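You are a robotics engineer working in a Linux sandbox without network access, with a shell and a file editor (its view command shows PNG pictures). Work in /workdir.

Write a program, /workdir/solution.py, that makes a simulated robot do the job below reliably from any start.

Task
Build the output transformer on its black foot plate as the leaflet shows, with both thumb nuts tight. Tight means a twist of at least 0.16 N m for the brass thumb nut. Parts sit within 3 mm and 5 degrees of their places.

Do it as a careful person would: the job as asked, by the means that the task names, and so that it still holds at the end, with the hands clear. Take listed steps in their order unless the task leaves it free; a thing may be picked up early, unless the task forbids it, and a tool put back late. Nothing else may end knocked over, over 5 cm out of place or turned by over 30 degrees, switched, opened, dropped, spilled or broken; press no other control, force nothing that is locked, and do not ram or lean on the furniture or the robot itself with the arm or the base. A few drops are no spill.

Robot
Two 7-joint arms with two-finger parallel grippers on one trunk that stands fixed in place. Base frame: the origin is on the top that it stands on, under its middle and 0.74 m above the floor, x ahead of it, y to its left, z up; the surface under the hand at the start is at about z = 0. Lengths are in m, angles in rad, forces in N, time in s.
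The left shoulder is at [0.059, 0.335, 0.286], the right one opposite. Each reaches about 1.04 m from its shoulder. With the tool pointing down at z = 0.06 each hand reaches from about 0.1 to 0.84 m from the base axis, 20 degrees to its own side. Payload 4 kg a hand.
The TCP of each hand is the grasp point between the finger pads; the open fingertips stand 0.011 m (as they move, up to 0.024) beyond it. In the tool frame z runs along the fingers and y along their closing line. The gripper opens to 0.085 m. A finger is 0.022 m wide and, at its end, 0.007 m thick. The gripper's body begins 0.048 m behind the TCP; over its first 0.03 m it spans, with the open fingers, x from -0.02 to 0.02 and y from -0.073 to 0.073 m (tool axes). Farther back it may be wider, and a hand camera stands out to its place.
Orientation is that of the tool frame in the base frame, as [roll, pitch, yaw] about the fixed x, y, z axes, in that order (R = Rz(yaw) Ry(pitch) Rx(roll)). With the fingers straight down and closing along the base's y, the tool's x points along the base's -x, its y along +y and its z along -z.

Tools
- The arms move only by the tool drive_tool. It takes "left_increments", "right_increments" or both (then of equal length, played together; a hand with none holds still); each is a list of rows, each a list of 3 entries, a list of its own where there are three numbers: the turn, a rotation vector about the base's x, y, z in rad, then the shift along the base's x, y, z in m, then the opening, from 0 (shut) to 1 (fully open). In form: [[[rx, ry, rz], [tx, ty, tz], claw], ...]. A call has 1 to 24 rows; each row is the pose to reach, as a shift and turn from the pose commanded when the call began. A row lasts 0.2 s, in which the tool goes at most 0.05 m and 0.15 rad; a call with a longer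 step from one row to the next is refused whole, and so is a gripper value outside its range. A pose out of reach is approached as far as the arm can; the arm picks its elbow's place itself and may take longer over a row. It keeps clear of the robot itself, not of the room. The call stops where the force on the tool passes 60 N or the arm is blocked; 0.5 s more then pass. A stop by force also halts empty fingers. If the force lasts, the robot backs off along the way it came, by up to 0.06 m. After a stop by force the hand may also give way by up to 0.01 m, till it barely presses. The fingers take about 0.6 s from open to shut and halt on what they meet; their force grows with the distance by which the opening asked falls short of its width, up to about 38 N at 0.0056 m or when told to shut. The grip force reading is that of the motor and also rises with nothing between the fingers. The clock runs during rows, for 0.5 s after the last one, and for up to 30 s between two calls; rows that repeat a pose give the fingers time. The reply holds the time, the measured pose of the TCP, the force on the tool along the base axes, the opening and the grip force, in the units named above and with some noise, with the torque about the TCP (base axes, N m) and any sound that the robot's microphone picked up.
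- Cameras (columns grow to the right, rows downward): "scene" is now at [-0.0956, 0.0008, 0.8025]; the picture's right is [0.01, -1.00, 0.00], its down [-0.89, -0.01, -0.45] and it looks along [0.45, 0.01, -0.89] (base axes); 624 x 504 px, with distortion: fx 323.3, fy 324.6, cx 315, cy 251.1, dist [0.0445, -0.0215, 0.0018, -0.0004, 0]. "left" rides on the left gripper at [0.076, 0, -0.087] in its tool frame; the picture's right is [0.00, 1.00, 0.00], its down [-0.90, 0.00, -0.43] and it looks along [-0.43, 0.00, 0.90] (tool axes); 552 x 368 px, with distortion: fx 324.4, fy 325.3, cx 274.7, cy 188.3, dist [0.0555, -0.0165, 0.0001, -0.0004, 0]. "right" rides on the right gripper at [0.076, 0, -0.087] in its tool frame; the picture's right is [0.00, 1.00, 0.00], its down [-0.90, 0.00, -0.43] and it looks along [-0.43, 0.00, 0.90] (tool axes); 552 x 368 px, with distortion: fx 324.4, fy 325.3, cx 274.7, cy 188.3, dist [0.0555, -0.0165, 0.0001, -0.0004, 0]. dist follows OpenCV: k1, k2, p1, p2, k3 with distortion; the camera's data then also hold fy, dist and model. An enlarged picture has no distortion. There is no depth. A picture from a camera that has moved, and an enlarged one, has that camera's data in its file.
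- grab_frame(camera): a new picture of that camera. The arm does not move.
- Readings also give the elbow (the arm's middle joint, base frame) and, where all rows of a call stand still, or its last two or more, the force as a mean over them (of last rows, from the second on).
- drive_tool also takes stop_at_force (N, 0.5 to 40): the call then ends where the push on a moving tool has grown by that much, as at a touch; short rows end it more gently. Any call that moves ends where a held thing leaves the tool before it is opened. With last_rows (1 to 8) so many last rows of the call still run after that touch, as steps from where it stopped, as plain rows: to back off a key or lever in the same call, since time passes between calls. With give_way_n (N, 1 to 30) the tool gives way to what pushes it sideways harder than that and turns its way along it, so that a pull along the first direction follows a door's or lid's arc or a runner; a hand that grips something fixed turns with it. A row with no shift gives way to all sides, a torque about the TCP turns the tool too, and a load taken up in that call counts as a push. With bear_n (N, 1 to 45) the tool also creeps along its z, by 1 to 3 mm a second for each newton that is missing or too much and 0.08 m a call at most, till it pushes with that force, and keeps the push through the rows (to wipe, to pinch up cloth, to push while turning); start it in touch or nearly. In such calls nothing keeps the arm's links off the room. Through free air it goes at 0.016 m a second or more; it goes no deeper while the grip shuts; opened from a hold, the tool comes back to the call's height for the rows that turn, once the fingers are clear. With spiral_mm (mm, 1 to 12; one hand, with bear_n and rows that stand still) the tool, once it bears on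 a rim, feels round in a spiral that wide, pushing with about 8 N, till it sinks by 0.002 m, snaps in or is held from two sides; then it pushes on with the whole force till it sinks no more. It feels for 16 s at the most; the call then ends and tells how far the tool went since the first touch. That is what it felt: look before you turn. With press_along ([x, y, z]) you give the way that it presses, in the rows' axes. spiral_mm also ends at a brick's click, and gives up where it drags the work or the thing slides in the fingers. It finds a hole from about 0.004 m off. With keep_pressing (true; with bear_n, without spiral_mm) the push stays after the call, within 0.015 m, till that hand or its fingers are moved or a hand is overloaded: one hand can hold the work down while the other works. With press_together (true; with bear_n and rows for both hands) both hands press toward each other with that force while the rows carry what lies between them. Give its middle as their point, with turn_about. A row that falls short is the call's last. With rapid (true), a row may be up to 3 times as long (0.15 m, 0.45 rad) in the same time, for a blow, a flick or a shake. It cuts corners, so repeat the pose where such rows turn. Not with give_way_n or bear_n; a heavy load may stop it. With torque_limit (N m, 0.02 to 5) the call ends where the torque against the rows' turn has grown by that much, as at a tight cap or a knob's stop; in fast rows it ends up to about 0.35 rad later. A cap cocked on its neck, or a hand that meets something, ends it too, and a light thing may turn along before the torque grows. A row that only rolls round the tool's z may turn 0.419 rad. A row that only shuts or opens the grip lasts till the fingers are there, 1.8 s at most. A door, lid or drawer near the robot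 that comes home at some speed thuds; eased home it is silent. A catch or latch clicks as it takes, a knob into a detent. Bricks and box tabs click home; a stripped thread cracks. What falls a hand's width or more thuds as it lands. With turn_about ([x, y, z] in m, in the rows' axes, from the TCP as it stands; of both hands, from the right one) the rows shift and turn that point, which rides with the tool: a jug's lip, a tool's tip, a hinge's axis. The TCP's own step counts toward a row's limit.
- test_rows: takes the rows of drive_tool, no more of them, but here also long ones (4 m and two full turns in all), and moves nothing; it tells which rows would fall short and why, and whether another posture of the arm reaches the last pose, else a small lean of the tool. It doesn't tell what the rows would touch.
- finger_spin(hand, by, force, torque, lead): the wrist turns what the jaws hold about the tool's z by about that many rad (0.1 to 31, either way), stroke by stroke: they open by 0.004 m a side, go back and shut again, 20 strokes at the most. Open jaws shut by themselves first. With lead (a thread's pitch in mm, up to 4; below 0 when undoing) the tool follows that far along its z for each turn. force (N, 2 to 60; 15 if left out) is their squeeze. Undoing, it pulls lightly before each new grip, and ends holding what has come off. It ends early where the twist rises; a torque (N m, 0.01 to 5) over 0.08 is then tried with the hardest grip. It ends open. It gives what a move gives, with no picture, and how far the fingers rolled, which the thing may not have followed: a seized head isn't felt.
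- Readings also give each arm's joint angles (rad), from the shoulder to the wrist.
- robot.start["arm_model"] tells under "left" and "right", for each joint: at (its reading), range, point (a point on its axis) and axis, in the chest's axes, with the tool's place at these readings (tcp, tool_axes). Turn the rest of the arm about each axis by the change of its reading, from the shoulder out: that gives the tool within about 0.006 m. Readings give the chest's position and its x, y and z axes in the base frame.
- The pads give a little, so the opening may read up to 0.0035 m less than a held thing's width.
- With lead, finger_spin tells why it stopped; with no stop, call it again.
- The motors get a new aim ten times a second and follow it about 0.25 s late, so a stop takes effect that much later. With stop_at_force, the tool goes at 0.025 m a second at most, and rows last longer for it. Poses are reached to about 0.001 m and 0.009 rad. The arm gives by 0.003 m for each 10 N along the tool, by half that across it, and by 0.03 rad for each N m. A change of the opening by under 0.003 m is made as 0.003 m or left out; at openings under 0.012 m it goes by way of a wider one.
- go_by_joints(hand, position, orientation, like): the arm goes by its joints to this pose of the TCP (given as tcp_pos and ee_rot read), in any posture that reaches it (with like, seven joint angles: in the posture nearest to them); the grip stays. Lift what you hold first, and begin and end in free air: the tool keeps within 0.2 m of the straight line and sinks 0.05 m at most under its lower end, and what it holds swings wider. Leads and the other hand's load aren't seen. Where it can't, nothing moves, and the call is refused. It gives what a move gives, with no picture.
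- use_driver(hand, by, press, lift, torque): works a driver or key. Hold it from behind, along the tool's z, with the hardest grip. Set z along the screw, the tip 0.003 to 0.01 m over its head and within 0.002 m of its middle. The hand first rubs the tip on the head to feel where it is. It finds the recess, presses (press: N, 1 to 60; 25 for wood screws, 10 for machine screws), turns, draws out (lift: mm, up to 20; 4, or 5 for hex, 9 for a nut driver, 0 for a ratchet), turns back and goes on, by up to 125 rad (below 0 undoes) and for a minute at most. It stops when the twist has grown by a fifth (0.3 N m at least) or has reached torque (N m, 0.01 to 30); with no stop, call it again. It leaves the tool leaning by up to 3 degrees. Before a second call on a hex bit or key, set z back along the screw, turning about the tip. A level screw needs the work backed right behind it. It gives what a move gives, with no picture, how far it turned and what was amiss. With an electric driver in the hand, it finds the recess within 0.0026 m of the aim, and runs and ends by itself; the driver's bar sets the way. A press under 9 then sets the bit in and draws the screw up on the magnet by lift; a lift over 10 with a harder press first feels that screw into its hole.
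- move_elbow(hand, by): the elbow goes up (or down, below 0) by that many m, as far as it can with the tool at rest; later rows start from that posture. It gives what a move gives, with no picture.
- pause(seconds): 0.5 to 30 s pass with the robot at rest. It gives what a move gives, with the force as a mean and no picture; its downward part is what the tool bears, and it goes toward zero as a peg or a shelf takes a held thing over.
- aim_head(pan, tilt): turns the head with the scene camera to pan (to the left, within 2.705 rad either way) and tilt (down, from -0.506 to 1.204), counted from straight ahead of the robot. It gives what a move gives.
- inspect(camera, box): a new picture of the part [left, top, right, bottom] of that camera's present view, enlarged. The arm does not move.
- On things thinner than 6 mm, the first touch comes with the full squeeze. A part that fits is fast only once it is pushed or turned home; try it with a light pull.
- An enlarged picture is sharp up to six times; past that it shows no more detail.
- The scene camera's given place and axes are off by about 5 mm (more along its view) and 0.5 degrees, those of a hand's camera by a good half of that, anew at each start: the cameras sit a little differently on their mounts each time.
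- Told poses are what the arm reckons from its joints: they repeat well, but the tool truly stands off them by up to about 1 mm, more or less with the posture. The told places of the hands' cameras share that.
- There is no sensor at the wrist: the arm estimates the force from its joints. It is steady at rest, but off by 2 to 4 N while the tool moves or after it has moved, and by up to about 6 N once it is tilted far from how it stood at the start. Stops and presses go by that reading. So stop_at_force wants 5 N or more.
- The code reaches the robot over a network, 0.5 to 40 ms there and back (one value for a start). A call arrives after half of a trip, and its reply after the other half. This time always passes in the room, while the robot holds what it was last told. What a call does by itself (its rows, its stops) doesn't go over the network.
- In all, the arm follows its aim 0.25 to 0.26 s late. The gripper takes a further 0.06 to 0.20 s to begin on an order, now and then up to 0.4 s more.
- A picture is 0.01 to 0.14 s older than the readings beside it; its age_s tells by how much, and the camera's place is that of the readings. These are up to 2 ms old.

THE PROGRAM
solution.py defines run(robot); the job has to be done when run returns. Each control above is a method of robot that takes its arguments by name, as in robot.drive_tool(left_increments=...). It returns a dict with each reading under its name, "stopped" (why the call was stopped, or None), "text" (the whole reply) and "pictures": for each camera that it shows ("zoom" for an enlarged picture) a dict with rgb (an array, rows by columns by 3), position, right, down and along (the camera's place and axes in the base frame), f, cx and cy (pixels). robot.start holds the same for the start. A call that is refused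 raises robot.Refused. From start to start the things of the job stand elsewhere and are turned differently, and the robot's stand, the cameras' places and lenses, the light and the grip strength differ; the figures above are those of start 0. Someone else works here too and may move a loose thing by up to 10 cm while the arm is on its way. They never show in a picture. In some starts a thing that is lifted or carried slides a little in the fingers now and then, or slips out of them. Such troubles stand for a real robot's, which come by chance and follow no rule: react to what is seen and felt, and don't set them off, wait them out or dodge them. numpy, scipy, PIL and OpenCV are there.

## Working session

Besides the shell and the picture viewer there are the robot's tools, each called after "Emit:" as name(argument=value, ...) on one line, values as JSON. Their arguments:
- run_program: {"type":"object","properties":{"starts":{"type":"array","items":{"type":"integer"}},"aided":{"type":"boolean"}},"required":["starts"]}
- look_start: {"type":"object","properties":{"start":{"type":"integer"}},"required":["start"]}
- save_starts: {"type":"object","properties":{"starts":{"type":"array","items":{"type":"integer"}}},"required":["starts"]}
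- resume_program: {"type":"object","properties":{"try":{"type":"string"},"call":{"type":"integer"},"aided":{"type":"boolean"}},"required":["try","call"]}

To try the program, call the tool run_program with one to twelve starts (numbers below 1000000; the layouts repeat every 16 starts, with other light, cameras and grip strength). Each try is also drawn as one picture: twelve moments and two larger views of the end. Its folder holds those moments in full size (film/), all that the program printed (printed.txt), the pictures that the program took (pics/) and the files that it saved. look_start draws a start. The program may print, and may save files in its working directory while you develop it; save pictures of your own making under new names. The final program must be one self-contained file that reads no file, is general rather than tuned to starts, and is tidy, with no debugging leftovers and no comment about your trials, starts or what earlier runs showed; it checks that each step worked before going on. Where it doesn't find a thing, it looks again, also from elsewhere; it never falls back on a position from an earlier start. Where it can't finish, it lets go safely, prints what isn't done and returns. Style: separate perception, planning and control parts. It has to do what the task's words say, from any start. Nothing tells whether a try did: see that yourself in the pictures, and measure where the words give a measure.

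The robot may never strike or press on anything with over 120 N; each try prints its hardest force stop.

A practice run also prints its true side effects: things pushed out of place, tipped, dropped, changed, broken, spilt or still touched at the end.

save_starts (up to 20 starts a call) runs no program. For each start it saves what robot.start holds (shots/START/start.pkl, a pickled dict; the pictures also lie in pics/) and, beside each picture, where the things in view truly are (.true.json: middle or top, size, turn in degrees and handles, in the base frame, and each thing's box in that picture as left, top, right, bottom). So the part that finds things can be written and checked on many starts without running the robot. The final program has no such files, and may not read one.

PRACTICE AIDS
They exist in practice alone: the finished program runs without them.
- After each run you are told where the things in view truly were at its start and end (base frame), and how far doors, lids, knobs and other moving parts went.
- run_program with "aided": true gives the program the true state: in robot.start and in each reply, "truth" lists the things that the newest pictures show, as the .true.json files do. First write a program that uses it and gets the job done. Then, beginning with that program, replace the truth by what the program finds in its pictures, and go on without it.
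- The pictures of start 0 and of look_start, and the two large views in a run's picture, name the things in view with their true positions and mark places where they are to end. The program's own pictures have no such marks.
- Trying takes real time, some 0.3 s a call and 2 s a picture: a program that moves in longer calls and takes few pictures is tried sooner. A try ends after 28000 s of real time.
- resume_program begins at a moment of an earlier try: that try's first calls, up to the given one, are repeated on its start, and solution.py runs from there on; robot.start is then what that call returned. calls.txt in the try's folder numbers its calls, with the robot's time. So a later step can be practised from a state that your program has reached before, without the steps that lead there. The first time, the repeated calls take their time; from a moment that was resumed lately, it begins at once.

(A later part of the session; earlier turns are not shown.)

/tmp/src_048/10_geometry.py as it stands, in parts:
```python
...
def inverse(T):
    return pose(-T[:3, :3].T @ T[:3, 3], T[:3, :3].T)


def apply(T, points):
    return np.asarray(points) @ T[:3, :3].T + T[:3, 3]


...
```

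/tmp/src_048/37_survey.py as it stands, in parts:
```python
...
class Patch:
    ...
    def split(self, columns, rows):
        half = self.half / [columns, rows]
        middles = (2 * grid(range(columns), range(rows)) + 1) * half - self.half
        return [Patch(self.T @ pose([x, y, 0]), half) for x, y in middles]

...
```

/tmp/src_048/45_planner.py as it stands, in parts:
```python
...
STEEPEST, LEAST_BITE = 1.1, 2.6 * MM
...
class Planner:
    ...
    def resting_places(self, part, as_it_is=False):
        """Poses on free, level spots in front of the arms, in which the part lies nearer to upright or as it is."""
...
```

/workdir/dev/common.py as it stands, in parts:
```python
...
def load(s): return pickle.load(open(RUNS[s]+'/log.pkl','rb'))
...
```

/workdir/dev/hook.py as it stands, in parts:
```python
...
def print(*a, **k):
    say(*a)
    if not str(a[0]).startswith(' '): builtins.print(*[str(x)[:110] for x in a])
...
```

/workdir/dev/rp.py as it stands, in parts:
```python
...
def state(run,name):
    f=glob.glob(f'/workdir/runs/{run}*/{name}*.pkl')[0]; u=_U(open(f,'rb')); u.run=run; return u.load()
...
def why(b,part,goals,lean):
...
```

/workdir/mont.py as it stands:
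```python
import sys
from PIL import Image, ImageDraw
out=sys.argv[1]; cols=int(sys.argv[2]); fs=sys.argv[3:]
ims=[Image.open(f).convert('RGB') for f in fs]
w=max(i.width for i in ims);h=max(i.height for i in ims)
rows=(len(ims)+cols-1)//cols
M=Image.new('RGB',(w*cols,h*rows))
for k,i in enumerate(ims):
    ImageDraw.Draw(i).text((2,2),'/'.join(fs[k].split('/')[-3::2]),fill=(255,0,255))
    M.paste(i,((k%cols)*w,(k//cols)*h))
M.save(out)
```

```bash
cd /workdir && cat src/45_planner.py
```

```text
TRAVEL_HEIGHT = 0.142  # of the lowest point of hand and load: over the studs and their nuts
SWEEP_HEIGHT = 0.1     # the least that is left of it where a route sags: over any loose part
READY = 0.06           # how far behind a grip the hand stops to look
FINGER_ROOM, PALM_ROOM, LINK_RADIUS = 1.0 * MM, 5 * MM, 0.055
RELEASE = 6 * MM       # how much wider than a part the jaws open to let go of it
STEEPEST, LEAST_BITE = 1.1, 2.6 * MM
MIDFIELD = (0.3, 0.0)  # where both arms reach best
WRIST_ROLL = 0.45      # the most that a straight move may roll the forearm; past that the arm swings its elbow out
APART = 0.08           # how far behind their meeting two hands wait
DETOUR = [0, -0.2, 0, 0, 0, 0, 0], [0.25, 0.25, 0, 0.3, 0.3, 0.3, 0.5]  # mean and spread of a detour's joint angles


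def tool_down(yaw, lean=0.0):
    return rot(EZ * yaw) @ np.diag([-1.0, 1.0, -1.0]) @ rot(EY * lean)


def backed_off(tool, distance):
    return shifted(tool, -distance * tool[:3, 2])


def lowest_point(tool, opening, load):
    shapes = [(fingers(opening), tool), (PALM, tool)] + ([(load.shape, tool @ load.T)] if load else [])
    return min((shape.skin @ T[2, :3]).min() + T[2, 3] for shape, T in shapes)


def aloft(tool, opening, load=None):
    """The tool's pose raised, if need be, to the height at which it travels."""
    return shifted(tool, EZ * max(0.0, TRAVEL_HEIGHT - lowest_point(tool, opening, load)))


def bite(part, tool, width):
    """How far the pads reach in over the sides of a part, or over the line along which they touch a round one."""
    if part.kind.turned:
        body = part.shape.solids[0]
        x, _, z = apply(inverse(tool) @ part.T, body.centre + body.heights(MM)[:, None] * EZ).T
        return np.minimum(PAD_WIDTH / 2 - np.abs(x), fingertip(width) - z).max()
    x, y, z = apply(inverse(tool) @ part.T, part.shape.skin).T
    return fingertip(width) - z[(np.abs(x) < PAD_WIDTH / 2) & (np.abs(y) > width / 2 - 1.5 * MM)].min(initial=1.0)


def opposite_grip(plate, tool, width):
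    """The pose of a second tool that takes a held plate from its upper face, beside the fingers of the first."""
    held_at = apply(inverse(plate) @ tool, EZ * fingertip(width))[0]
    R = np.diag([1.0, -1.0, -1.0]) if plate[:3, 0] @ tool[:3, 0] > 0 else np.diag([-1.0, 1.0, -1.0])
    return plate @ pose([held_at - math.copysign(PAD_WIDTH + 8 * MM, held_at), 0, fingertip(width) - 8 * MM], R)


def sweep_length(start, end):
    """About the longest way that a point of the arm goes between two postures."""
    return float(np.abs(end - start) @ [0.6, 0.6, 0.4, 0.5, 0.3, 0.3, 0.1])


class Grip:
    """A way to take a part: the arm, its tool's pose, the part's width there and how far the jaws open."""

    def __init__(self, arm, tool, width, opening, cost):
        self.arm, self.tool, self.width, self.opening, self.cost = arm, tool, width, opening, cost


class Placing:
    """A way to put a held part down: its pose there, and how far above that the fingers must let go."""

    def __init__(self, T, drop, cost):
        self.T, self.drop, self.cost = T, drop, cost


class Drag:
    """A way to draw a part along under the shut fingers: the arm, its tool's pose on the part, the part's pose after."""

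    def __init__(self, arm, tool, goal):
        self.arm, self.tool, self.goal = arm, tool, goal


@contextlib.contextmanager
def supposing(part, T):
    was, part.T = part.T, T
    try:
        yield
    finally:
        part.T = was


class Planner:
    """Chooses grips, places and routes that are within reach and clear of everything known."""

    def __init__(self, world, arms):
        self.world, self.arms, self.random = world, arms, np.random.default_rng(0)

    def other(self, arm):
        return self.arms[1 - self.arms.index(arm)]

    def hand_clear(self, tool, opening, besides=None, load=None, extra=0.0):
        shapes = [(fingers(opening), tool, FINGER_ROOM), (PALM, tool, PALM_ROOM)]
        if load:
            shapes.append((load.shape, tool @ load.T, FINGER_ROOM))
        return not any(collide(shape, T, thing.shape, thing.T,
                               room + thing.margin + (0 if thing in self.world.surfaces else extra))
                       for thing in self.world.things(besides) for shape, T, room in shapes)

    def links_clear(self, arm, joints):
        _, points, _ = arm.chain.forward(joints)
        shares = np.linspace(0, 1, 9)[:, None]
        links = np.vstack([points[1] + shares[3:] * (points[3] - points[1]), points[3] + shares * (points[5] - points[3])])
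        if np.linalg.norm(links[:, None] - self.other(arm).parked_points, axis=2).min() < LINK_RADIUS + 0.1:
            return False
        return not any(thing.shape.touches(apply(inverse(thing.T), links), LINK_RADIUS + thing.margin)
                       for thing in self.world.furniture)

    def posture(self, arm, *tools):
        """Joint angles for the first pose, if the arm can pass through all of them; else None."""
        path = []
        for tool in tools:
            path.append(arm.chain.solve(tool, path[-1] if path else None))
            if path[-1] is None or abs(path[-1][4] - path[0][4]) > WRIST_ROLL:
                return None
        return path[0] if all(self.links_clear(arm, joints) for joints in path) else None

    def effort(self, arm, start, joints):
        """A cost for a long way and for a posture near the arm's limits."""
        return 0.08 * np.abs(joints - start).max() + 2 * max(0.0, 0.25 - arm.chain.slack(joints))

    def line_clear(self, start, end, opening, besides=None, load=None):
        count = math.ceil(norm(end[:3, 3] - start[:3, 3]) / 0.015)
        return all(self.hand_clear(shifted(start, (end[:3, 3] - start[:3, 3]) * (i + 1) / count), opening, besides, load)
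                   for i in range(count))

    def choose_grip(self, part, seat, nearby=None):
        """A grip for building a part in, else for turning it nearer to upright, else for moving it; or None.

        An arm that is nearby already is preferred, and so is a grip unlike those that have failed.
        """
        choices = [(self.arms, part.failed_grips)] + [(self.arms, [])] * bool(part.failed_grips)
        for arms, shunned in [([nearby], part.failed_grips)] * bool(nearby) + choices:
            grip = (self.plan(arms, part, [seat], part.kind.lean, shunned)
                    or self.plan(arms, part, self.resting_places(part), STEEPEST, shunned)
                    or self.plan(arms, part, self.resting_places(part, as_it_is=True), STEEPEST, shunned))
            if grip:
                return grip
        return None

    def leads_on(self, part, seat):
        """Whether a part that lies like this can be built in or, if it isn't upright, be turned nearer to that."""
        if part.kind.turns_left(part.T):
            return self.plan(self.arms, part, self.resting_places(part), STEEPEST, ()) is not None
        return self.plan(self.arms, part, [seat], part.kind.lean, ()) is not None

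    def way_station(self, arm, seat):
        """A way to lay the held part down, if possible such that it can be taken on from there; or None."""
        part, found = Part(arm.load.kind, arm.tool @ arm.load.T), []
        for as_it_is, most_drop in ((False, 9), (True, 30)):
            for _, goals in itertools.groupby(self.resting_places(part, as_it_is), lambda T: tuple(T[:2, 3])):
                placings = self.placings(arm, arm.joints, part, arm.load.T, arm.load_width, goals, STEEPEST + 0.2, most_drop)
                for placing in itertools.islice(placings, 3):
                    if any(np.allclose(part.kind.nearest(placing.T, other.T), other.T, atol=0.01) for other in found):
                        continue
                    if self.route(arm, aloft(placing.T @ inverse(arm.load.T), arm.opening, arm.load)):
                        if self.leads_on(Part(part.kind, placing.T), seat):
                            return placing
                        found.append(placing)
            if found:
                return min(found, key=lambda placing: placing.cost + self.random.uniform(0, 0.5))
        return None

    def plan(self, arms, part, goals, lean, shunned):
        """The best grip from which the part can be put at one of the goals, or None."""
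        best = None
        for cost, R, width in sorted(self.orientations(part, goals, lean), key=lambda item: item[0]):
            if best and cost + 0.15 >= best.cost:
                break
            for arm in arms:
                if any(g.arm is arm and norm(rotvec(g.tool[:3, :3].T @ R)) < 0.2 for g in shunned):
                    continue
                for grip, joints in itertools.islice(self.grips(arm, part, R, width), 3):
                    grip.cost += cost
                    if best and grip.cost >= best.cost:
                        break
                    placing = next(self.placings(arm, joints, part, inverse(grip.tool) @ part.T, width, goals, lean, 6), None)
                    if placing:
                        grip.cost += placing.cost
                        best = grip if best is None or grip.cost < best.cost else best
                        break
        return best

    @staticmethod
    def orientations(part, goals, lean):
        """The tool's orientations with the pads flat on the part, each with a cost for leaning and the width."""
        kind, R = part.kind, part.T[:3, :3]
        downs = np.unique(np.reshape([-(goal @ S)[2, :3] for goal in goals for S in kind.symmetries], (-1, 3)).round(3), axis=0)
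        if kind.turned:
            across = np.cross(EZ, R[:, 2]) if abs(R[2, 2]) < 0.995 else np.cross(EX, R[:, 2])
            closings = [(rot(R[:, 2] * a) @ unit(across), kind.size[1]) for a in np.radians(np.arange(0, 360, 15))]
            closings += [(s * R[:, 2], kind.size[2]) for s in SIDES if kind.rolls(part.T)]
        else:
            closings = [(s * R @ axis, kind.size @ axis) for axis in kind.closings for s in SIDES]
        for y, width in closings:
            square = R[:, 2] if abs(R[:, 2] @ y) < 0.5 else R[:, 1]
            for angle in np.radians(np.arange(0, 360, 7.5)):
                z = rot(y * angle) @ square
                taking, giving = angle_between(z, -EZ), math.acos(min((downs @ (R.T @ z)).max(initial=-1), 1))
                if taking < STEEPEST and giving < lean:
                    yield 1.5 * taking ** 2 + 1.5 * giving ** 2 + 2 * giving, np.column_stack([np.cross(y, z), y, z]), width

    def grips(self, arm, part, R, width):
        """Grips in that orientation that are clear and within reach, the deepest and most central first."""
        depths, offsets = part.kind.depths, [R[:, 0] * x * MM for x in (0, -4, 4, -8, 8)]
        if part.kind.marks:
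            offsets += [part.T[:3, 0] * x * MM for x in (-20, 20, -32, 32)]
        if part.kind is NUT and R[:, 2] @ part.T[:3, 2] < -0.99:
            depths, offsets = SPIN_DEPTHS, offsets[:1]
        if part.kind is CLAMP and R[:, 2] @ part.T[:3, 2] > 0:
            depths = depths - LIP_HEIGHT
        middle = pose(part.T[:3, 3] - R[:, 2] * (fingertip(width) - depths[0]), R)
        ready = backed_off(middle, READY)
        joints = self.posture(arm, aloft(ready, FULL_OPENING), ready, middle)
        if joints is None or not self.hand_clear(ready, width, part):
            return
        hidden = hidden_from(apply(ready, arm.mount[:3, 3]), apply(part.T, part.shape.inside[:20]), self.world.blockers(part))
        options = [(2 * hidden.mean() + 0.2 * k + 50 * norm(offset) + c, R[:, 2] * (depth - depths[0]) + offset, gap, extra)
                   for k, depth in enumerate(depths) for offset in offsets
                   for gap, extra, c in ((12 * MM, 5 * MM, 0), (10 * MM, 0, 0.4), (5 * MM, 0, 1.0))]
        for cost, shift, gap, extra in sorted(options, key=lambda item: item[0]):
            tool, opening = shifted(middle, shift), min(width + gap, FULL_OPENING)
            if part.kind.turned and bite(part, tool, width) < LEAST_BITE:
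                continue
            if not (self.hand_clear(tool, width, part) and self.hand_clear(tool, opening, part, extra=extra)):
                continue
            ready, lifted = backed_off(tool, READY), aloft(tool, width, Thing(part.shape, inverse(tool) @ part.T))
            if (self.posture(arm, aloft(ready, opening), ready, tool, lifted) is not None
                    and self.line_clear(tool, ready, opening, part) and self.line_clear(tool, lifted, width, part)
                    and self.line_clear(ready, aloft(ready, opening), opening, part)):
                yield Grip(arm, tool, width, opening, cost + self.effort(arm, arm.joints, joints)), joints

    def placings(self, arm, joints, part, hold, width, goals, lean, most_drop=9):
        """The ways to put a part, held like that, at one of the goals; the best first."""
        options = []
        for T in (goal @ S for goal in goals for S in part.kind.symmetries):
            tool = T @ inverse(hold)
            guess = arm.chain.first_guess(tool) if tilt_of(tool) < lean else None
            if guess is not None:
                options.append((self.effort(arm, joints, guess) + 3 * tilt_of(tool) ** 2, T, tool))
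        for cost, T, tool in sorted(options, key=lambda item: item[0])[:32]:
            high = aloft(tool, width, Thing(part.shape, hold))
            reached = self.posture(arm, high, tool)
            if reached is None or arm.chain.slack(reached) < 0.08:
                continue
            for drop in np.arange(most_drop + 1) * MM:
                low = shifted(tool, EZ * drop)
                if self.hand_clear(low, width, part) and self.hand_clear(low, width + RELEASE, part):
                    if self.line_clear(low, high, width + RELEASE, part):
                        yield Placing(T, drop, cost + 30 * drop)
                    break

    def resting_places(self, part, as_it_is=False):
        """Poses on free, level spots in front of the arms, in which the part lies nearer to upright or as it is."""
        kind, world = part.kind, self.world
        wanted = max(0, kind.turns_left(part.T) - 1)
        rests = [part.T[:3, :3]] if as_it_is else [rest for rest, turns in kind.rests if turns == wanted]
        radius = max(np.linalg.norm(kind.shape.skin @ rest[:2].T, axis=1).max() for rest in rests)
        spots = grid(np.arange(0.12, 0.53, 0.01), np.arange(-0.3, 0.41, 0.01), [0.0])
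        beyond = world.beyond_board(spots)
        spots[:, 2] = (beyond < 0) * BOARD_TOP * MM
        room = np.min([thing.shape.distance(apply(inverse(thing.T), spots + EZ * z)) - thing.margin
                       for thing in world.things(part) if thing not in world.surfaces for z in (0.01, 0.06)], axis=0) - radius
        appeal = np.minimum(room, 0.06) - 0.15 * np.linalg.norm(spots[:, :2] - MIDFIELD, axis=1)
        usable = (room > 0.012) & (np.abs(beyond) > radius + 4 * MM)
        chosen = []
        for spot in spots[usable][np.argsort(-appeal[usable])]:
            if len(chosen) < 5 and all(norm(spot - other) > 0.08 for other in chosen):
                chosen.append(spot)
        spins = [0.0] if kind.turned and abs(rests[0][2, 2]) > 0.99 else np.arange(0, 2 * math.pi, math.pi / 4)
        return [lying(kind, rot(EZ * spin) @ rest, spot, spot[2]) for spot in chosen for rest in rests for spin in spins]

    def meeting(self, giver):
        """A pose in which an arm holds its plate out, in free air, for the other hand to take; or None."""
        taker, load, options = self.other(giver), giver.load, []
        way = unit(taker.chain.shoulder - giver.chain.shoulder)
        for x, y, z, roll in grid((0.4, 0.5), (0, 0.06, 0.12), (0.28, 0.38), np.arange(8) * math.pi / 4):
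            plate = pose([x, y, z], swing(EZ, way) @ rot(EZ * roll))
            giving = plate @ inverse(load.T)
            hands = (giver, giving, load), (taker, opposite_grip(plate, giving, giver.load_width), None)
            postures = [self.posture(arm, backed_off(tool, APART), tool) for arm, tool, _ in hands]
            if all(q is not None for q in postures) and all(
                    self.hand_clear(backed_off(tool, back), FULL_OPENING, load=held, extra=0.02)
                    for _, tool, held in hands for back in (0, APART)):
                options.append((sum(self.effort(arm, arm.joints, q) for arm, q in zip((giver, taker), postures)) + z, giving))
        return min(options, key=lambda item: item[0], default=(0, None))[1]

    def choose_drag(self, part, seat):
        """A way to draw a part that can't be gripped to where it can; or None."""
        touches = sorted(self.touches(part), key=lambda item: item[0])
        for goal in itertools.islice(self.drag_goals(part), 20):
            shift = goal[:3, 3] - part.T[:3, 3]
            drags = (Drag(arm, tool, goal) for _, arm, tool in touches
                     if self.posture(arm, tool, shifted(tool, shift), aloft(shifted(tool, shift), 0)) is not None
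                     and self.line_clear(tool, shifted(tool, shift), 0, part))
            drag = next(drags, None)
            with supposing(part, goal):
                if drag and self.choose_grip(part, seat):
                    return drag
        return None

    def touches(self, part):
        """Clear poses of the shut fingers on top of a part, each with its cost and its arm."""
        column = part.T[:3, 3] + np.arange(0, part.shape.reach, 0.5 * MM)[:, None] * EZ
        inside = np.min([solid.distance(apply(inverse(part.T), column)) for solid in part.shape.solids], axis=0) < 0
        top = column[np.flatnonzero(inside).max(initial=0)]
        manners = [(np.zeros(3), x * MM) for x in (0, -6, 6)]
        manners += [(rot(EZ * a) @ EX * lean, 0.0) for lean in (0.3, 0.6) for a in np.arange(8) * math.pi / 4]
        for arm, (lean, offset), yaw in itertools.product(self.arms, manners, np.arange(8) * math.pi / 4):
            tool = pose(top, rot(lean) @ tool_down(yaw)) @ pose([offset, 0, -fingertip(0)])
            tool = shifted(tool, EZ * (top[2] - lowest_point(tool, 0, None)))
            joints = self.posture(arm, aloft(tool, 0), tool)
            if joints is not None and self.hand_clear(tool, 0, part) and self.line_clear(tool, aloft(tool, 0), 0, part):
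                yield self.effort(arm, arm.joints, joints) + 2 * norm(lean) + 80 * abs(offset), arm, tool

    def drag_goals(self, part):
        """Level poses to which a part can slide without pushing anything or climbing the board; the best first."""
        world, R, goals = self.world, part.kind.squared(part.T[:3, :3]), []
        others = [thing for thing in world.things(part) if thing not in world.surfaces]

        def level_at(point):
            T = lying(part.kind, R, point, world.ground(point))
            skin = apply(T, part.shape.skin)
            rooms = [thing.shape.distance(apply(inverse(thing.T), skin)).min() - thing.margin for thing in others]
            return T, np.array(rooms), world.beyond_board(skin)

        least = np.minimum(0.0, level_at(part.T[:3, 3])[1] - 1.5 * MM)
        from_board = world.beyond_board(apply(part.T, part.shape.skin)).min() < -1.5 * MM
        for bearing in heading(world.board.T) + np.arange(16) * math.pi / 8:
            for distance in np.arange(0.01, 0.27, 0.01):
                T, rooms, beyond = level_at(part.T[:3, 3] + rot(EZ * bearing) @ EX * distance)
                if (rooms < np.minimum(least, distance / 4 - 8 * MM)).any() or (beyond.min() < -1.5 * MM and not from_board):
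                    break
                if distance > 0.025 and (beyond.min() > -1.5 * MM or beyond.max() < -3 * MM):
                    goals.append((min(rooms.min(), 0.03) - 0.2 * norm(T[:2, 3] - MIDFIELD) - 0.1 * distance, T))
        chosen = []
        for _, T in sorted(goals, key=lambda item: -item[0]):
            if all(norm(T[:3, 3] - other[:3, 3]) > 0.025 for other in chosen):
                chosen.append(T)
        return iter(chosen)

    def route(self, arm, tool):
        """Postures that take the arm to a pose without touching anything, the last being the goal; or None."""
        start, goal = arm.joints, arm.chain.solve(tool)
        if goal is None:
            return None
        for rise, pull in ((0, 0), (0.04, 0), (0.1, 0.04), (0.2, 0.08)):
            for vias in ([(start + goal) / 2], [start, goal]) if rise else ([],):
                path = [start] + [self.raised(arm, q, rise, pull) for q in vias] + [goal]
                if all(q is not None for q in path) and all(self.sweep_clear(arm, a, b) for a, b in zip(path, path[1:])):
                    return path[1:]
        return self.detour(arm, start, goal)

    def detour(self, arm, start, goal):
        """A route through random postures, grown from both ends until these meet; or None."""
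        trees = [[start]], [[goal]]
        for _ in range(150):
            via = start + self.random.uniform(-0.1, 1.1) * (goal - start) + self.random.normal(*DETOUR)
            if arm.chain.slack(via) > 0 and self.pose_clear(arm, via, 0.012):
                paths = [min(tree, key=lambda path: sweep_length(path[-1], via)) + [via] for tree in trees]
                joined = [self.sweep_clear(arm, *path[-2:]) for path in paths]
                if all(joined):
                    return self.shortened(arm, paths[0] + paths[1][-2::-1])
                for tree, path in itertools.compress(zip(trees, paths), joined):
                    tree.append(path)
        return None

    def shortened(self, arm, path):
        """The postures of a clear path after the first, less those that can be skipped."""
        skip = next((k for k in range(len(path) - 1, 1, -1) if self.sweep_clear(arm, path[0], path[k])), 1)
        return path[1:] if len(path) < 3 else [path[skip]] + self.shortened(arm, path[skip:])

    @staticmethod
    def raised(arm, joints, rise, pull):
        tool = arm.chain.forward(joints)[0]
        inward = (arm.chain.shoulder - tool[:3, 3]) * [1, 1, 0]
        return arm.chain.solve(shifted(tool, EZ * rise + unit(inward) * np.clip(norm(inward) - 0.3, 0, pull)), joints)

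    def pose_clear(self, arm, joints, extra):
        tool = arm.chain.forward(joints)[0]
        return (lowest_point(tool, arm.opening, arm.load) > SWEEP_HEIGHT and self.links_clear(arm, joints)
                and self.hand_clear(tool, arm.opening, load=arm.load, extra=extra))

    def sweep_clear(self, arm, start, end):
        length = sweep_length(start, end)
        shares = np.linspace(0, 1, math.ceil(length / 0.02) + 1)[1:-1]
        return all(self.pose_clear(arm, start + s * (end - start), min(0.012, 0.15 * length * min(s, 1 - s) - 0.004))
                   for s in self.random.permutation(shares))

    def vantage(self, arm, point, distance, yaws, leans):
        """The handiest clear pose from which the arm's camera sees a point from that far; or None."""
        options = []
        for yaw, lean in itertools.product(yaws, leans):
            R = tool_down(yaw, lean)
            sight = arm.mount[:3, 3] + distance * unit([-0.35, 0, 1])
            tool = aloft(pose(point - R @ sight, R), arm.opening)
            joints = self.posture(arm, tool)
            if joints is not None:
                slant = angle_between(apply(tool, arm.mount[:3, 3]) - point, EZ)
                options.append((self.effort(arm, arm.joints, joints) + 0.5 * slant ** 2, tool))
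        return next((tool for _, tool in sorted(options, key=lambda item: item[0])
                     if self.hand_clear(tool, arm.opening, extra=0.015)), None)

    def aside(self, arm, tool, bearing, distance=0.045):
        """A clear pose a little to the side of this one, for a view from another angle."""
        way = rot(EZ * bearing) @ unit(tool[:3, 1] * [1, 1, 0])
        return self.towards(arm, tool, way * distance, (1, -1, 0.45, -0.45))

    def towards(self, arm, tool, shift, shares=(1, 0.75, 0.5, 0.25)):
        """The pose shifted by the first of the shares of a shift that leaves the hand clear and within reach."""
        poses = (shifted(tool, shift * share) for share in shares)
        return next((T for T in poses if self.posture(arm, T) is not None
                     and self.hand_clear(T, FULL_OPENING, load=arm.load, extra=0.01)), tool)
```

```bash
cd /workdir && grep -n -B1 -A4 "BEYOND_MAT\|^WALL" src/20_models.py; cat > /tmp/t1.py <<'E'
exec(open('/workdir/dev/rp.py').read())
b=state('048_start71','state_10_685')
b = b if hasattr(b,'planner') else b[0]
w=b.world
print(w.board.T[:3,3],[ (p.kind.name,p.T[:3,3].round(3)) for p in w.decoys])
part=w.decoys[0]
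print(part.T.round(3), apply(inverse(w.board.T),part.T[:3,3]))
why(b,part,b.planner.resting_places(part),STEEPEST)
E
python /tmp/t1.py 2>&1 | cut -c1-200 | head -40; python - <<'E'
import json,glob,re
# where does the duster lie, relative to the board, in the saved starts
for f in sorted(glob.glob('/workdir/shots/*/pics/*scene*.true.json')+glob.glob('/workdir/shots/*/*scene*.true.json')):
    d=json.load(open(f)); 
    L=d if isinstance(d,list) else d.get('things',d)
    s=json.dumps(L)
    names=[(t.get('name'),t.get('middle') or t.get('top')) for t in L] if isinstance(L,list) else []
    print(f.split('/')[3],[(n,m) for n,m in names if n and not any(k in n for k in ('coil','washer','core','spacer','brass thumb','clamp','terminal','foot'))])
E
```

```text
27-FOOT_POCKET = pose([0, -60 * MM, 0])
28:BEYOND_MAT = Shape([Slab(76, 76, 0, 20, x=-415, y=-110), cylinder(36, 0, 66, x=-415, y=-110),
29-                    Slab(600, 1200, 0, 135, x=-785), Slab(270, 1200, 0, 45, x=520)], step=20)
30:WALL = Shape([Slab(400, 3000, 0, 2000, x=860, outlined=False)], step=500)
31-
32-# A leaflet leans on an easel; its frame is in the middle of its lower edge, y up along the sheet.
33-LEAFLET = Shape([Slab(426, 301, -2, 0, y=150.5), Slab(426, 200, -50, -2, y=130, outlined=False),
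34-                 Slab(426, 100, -160, -50, y=100, outlined=False)], step=10)
[0.31 0.15 0.  ] [('spacer', array([ 0.4 , -0.28,  0.01]))]
[[ 1.   -0.   -0.    0.4 ]
 [ 0.    1.    0.   -0.28]
 [ 0.   -0.    1.    0.01]
 [ 0.    0.    0.    1.  ]] [0.43 0.09 0.01]
0.00 w14 z [ 0. -0. -1.] x [0.97 0.26 0.  ] ['links', ['clutter:f', 'rdy']]
0.00 w14 z [ 0. -0. -1.] x [0.87 0.5  0.  ] ['links', ['clutter:f', 'rdy']]
0.00 w14 z [ 0. -0. -1.] x [0.26 0.97 0.  ] ['links', ['clutter:f', 'rdy']]
0.00 w14 z [ 0. -0. -1.] x [-0.97 -0.26 -0.  ] ['links', 'reach']
0.00 w14 z [ 0. -0. -1.] x [-0.5  -0.87 -0.  ] ['links', ['clutter:f', 'rdy']]
0.00 w14 z [ 0. -0. -1.] x [-0.26  0.97 -0.  ] ['links', ['clutter:f', 'rdy']]
0.00 w14 z [ 0. -0. -1.] x [-0.5   0.87 -0.  ] ['reach', ['clutter:f', 'rdy']]
0.00 w14 z [ 0. -0. -1.] x [-0.87  0.5  -0.  ] ['links', ['clutter:f', 'rdy']]
0.00 w14 z [ 0. -0. -1.] x [-0.97  0.26 -0.  ] ['links', ['clutter:f', 'rdy']]
0.00 w14 z [ 0. -0. -1.] x [-0.71 -0.71 -0.  ] ['links', ['clutter:f', 'rdy']]
0.00 w14 z [ 0. -0. -1.] x [-0. -1.  0.] ['links', ['clutter:f', 'rdy']]
0.00 w14 z [ 0. -0. -1.] x [ 0.5  -0.87  0.  ] ['links', ['clutter:f', 'rdy']]
0.00 w14 z [ 0. -0. -1.] x [0.71 0.71 0.  ] ['links', ['clutter:f', 'rdy']]
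0.00 w14 z [ 0. -0. -1.] x [0.5  0.87 0.  ] ['links', ['clutter:f', 'rdy']]
0.00 w14 z [ 0. -0. -1.] x [ 0.  1. -0.] ['links', ['clutter:f', 'rdy']]
0.00 w14 z [ 0. -0. -1.] x [1. 0. 0.] ['links', ['clutter:f', 'rdy']]
0.00 w14 z [ 0. -0. -1.] x [-0.71  0.71 -0.  ] ['links', ['clutter:f', 'rdy']]
0.00 w14 z [ 0. -0. -1.] x [-1. -0. -0.] ['links', 'reach']
0.00 w14 z [ 0. -0. -1.] x [-0.87 -0.5  -0.  ] ['links', ['clutter:f', 'rdy']]
0.00 w14 z [ 0. -0. -1.] x [-0.26 -0.97 -0.  ] ['links', ['clutter:f', 'rdy']]
0.00 w14 z [ 0. -0. -1.] x [ 0.26 -0.97  0.  ] ['links', ['clutter:f', 'rdy']]
0.00 w14 z [ 0. -0. -1.] x [ 0.97 -0.26  0.  ] ['links', ['clutter:f', 'rdy']]
0.00 w14 z [ 0. -0. -1.] x [ 0.87 -0.5   0.  ] ['links', ['clutter:f', 'rdy']]
0.00 w14 z [ 0. -0. -1.] x [ 0.71 -0.71  0.  ] ['links', ['clutter:f', 'rdy']]
0.31 w14 z [-0.13 -0.   -0.99] x [ 0.99 -0.   -0.13] ['links', ['clutter:f', 'rdy']]
0.31 w14 z [-0.13 -0.   -0.99] x [-0.99  0.    0.13] ['links', 'reach']
0.31 w14 z [-0.12  0.03 -0.99] x [ 0.96 -0.26 -0.13] ['reach', ['clutter:f', 'rdy']]
0.31 w14 z [-0.12  0.03 -0.99] x [-0.96  0.26  0.13] ['reach', ['clutter:f', 'rdy']]
0.31 w14 z [-0.12 -0.03 -0.99] x [ 0.96  0.26 -0.13] ['links', ['clutter:f', 'rdy']]
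0.31 w14 z [-0.12 -0.03 -0.99] x [-0.96 -0.26  0.13] ['links', 'reach']
0.31 w14 z [-0.11  0.07 -0.99] x [-0.86  0.5   0.13] ['reach', ['clutter:f', 'rdy']]
0.31 w14 z [-0.11  0.07 -0.99] x [ 0.86 -0.5  -0.13] ['reach', ['clutter:f', 'rdy']]
0.31 w14 z [-0.11 -0.07 -0.99] x [-0.86 -0.5   0.13] ['links', ['clutter:f', 'rdy']]
0.31 w14 z [-0.11 -0.07 -0.99] x [ 0.86  0.5  -0.13] ['links', ['clutter:f', 'rdy']]
0.31 w14 z [-0.09  0.09 -0.99] x [ 0.7  -0.7  -0.13] ['reach', ['clutter:f', 'rdy']]
0 [('transformer leaflet', None), ('bulged capacitor', None)]
1 [('transformer leaflet', None), ('transformer kit board', None)]
10 [('steel thumb nut', None), ('power supply leaflet', None)]
11 [('transformer leaflet', None), ('transformer kit board', None), ('yellow duster', None)]
12 [('transformer leaflet', None), ('transformer kit board', None)]
13 [('yellow duster', None)]
14 [('transformer kit board', None), ('transformer leaflet', None)]
15 [('transformer leaflet', None), ('yellow duster', None)]
2 [('transformer kit board', None)]
3 [('transformer kit board', None)]
4 [('transformer leaflet', None), ('transformer kit board', None)]
5 [('transformer leaflet', None), ('transformer kit board', None)]
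6 [('transformer kit board', None)]
7 [('transformer kit board', None), ('transformer leaflet', None)]
8 [('power supply leaflet', None), ('steel thumb nut', None), ('small plywood block', None)]
9 [('transformer kit board', None), ('power supply leaflet', None)]
```

```bash
cd /workdir && python - <<'E'
import json,glob
for f in sorted(glob.glob('/workdir/shots/*/pics/*.true.json')+glob.glob('/workdir/shots/*/*.true.json')):
    d=json.load(open(f))
    for t in d:
        if 'duster' in t.get('name',''):
            w=[u for u in d if 'washer' in u['name']]
            print(f[9:], json.dumps(t)[:420], [u for u in w[:1]] and json.dumps(w[0])[:120])
E
ls shots/0 shots/0/pics; python mont.py /tmp/a.png 4 $(for i in $(seq 0 15); do ls shots/$i/pics/*scene.png; done)
```

```text
shots/0:
pics
start.pkl

shots/0/pics:
000_left.json
000_left.png
000_left.true.json
000_right.json
000_right.png
000_right.true.json
000_scene.json
000_scene.png
000_scene.true.jsonTraceback (most recent call last):
  File "<stdin>", line 5, in <module>
AttributeError: 'str' object has no attribute 'get'
```

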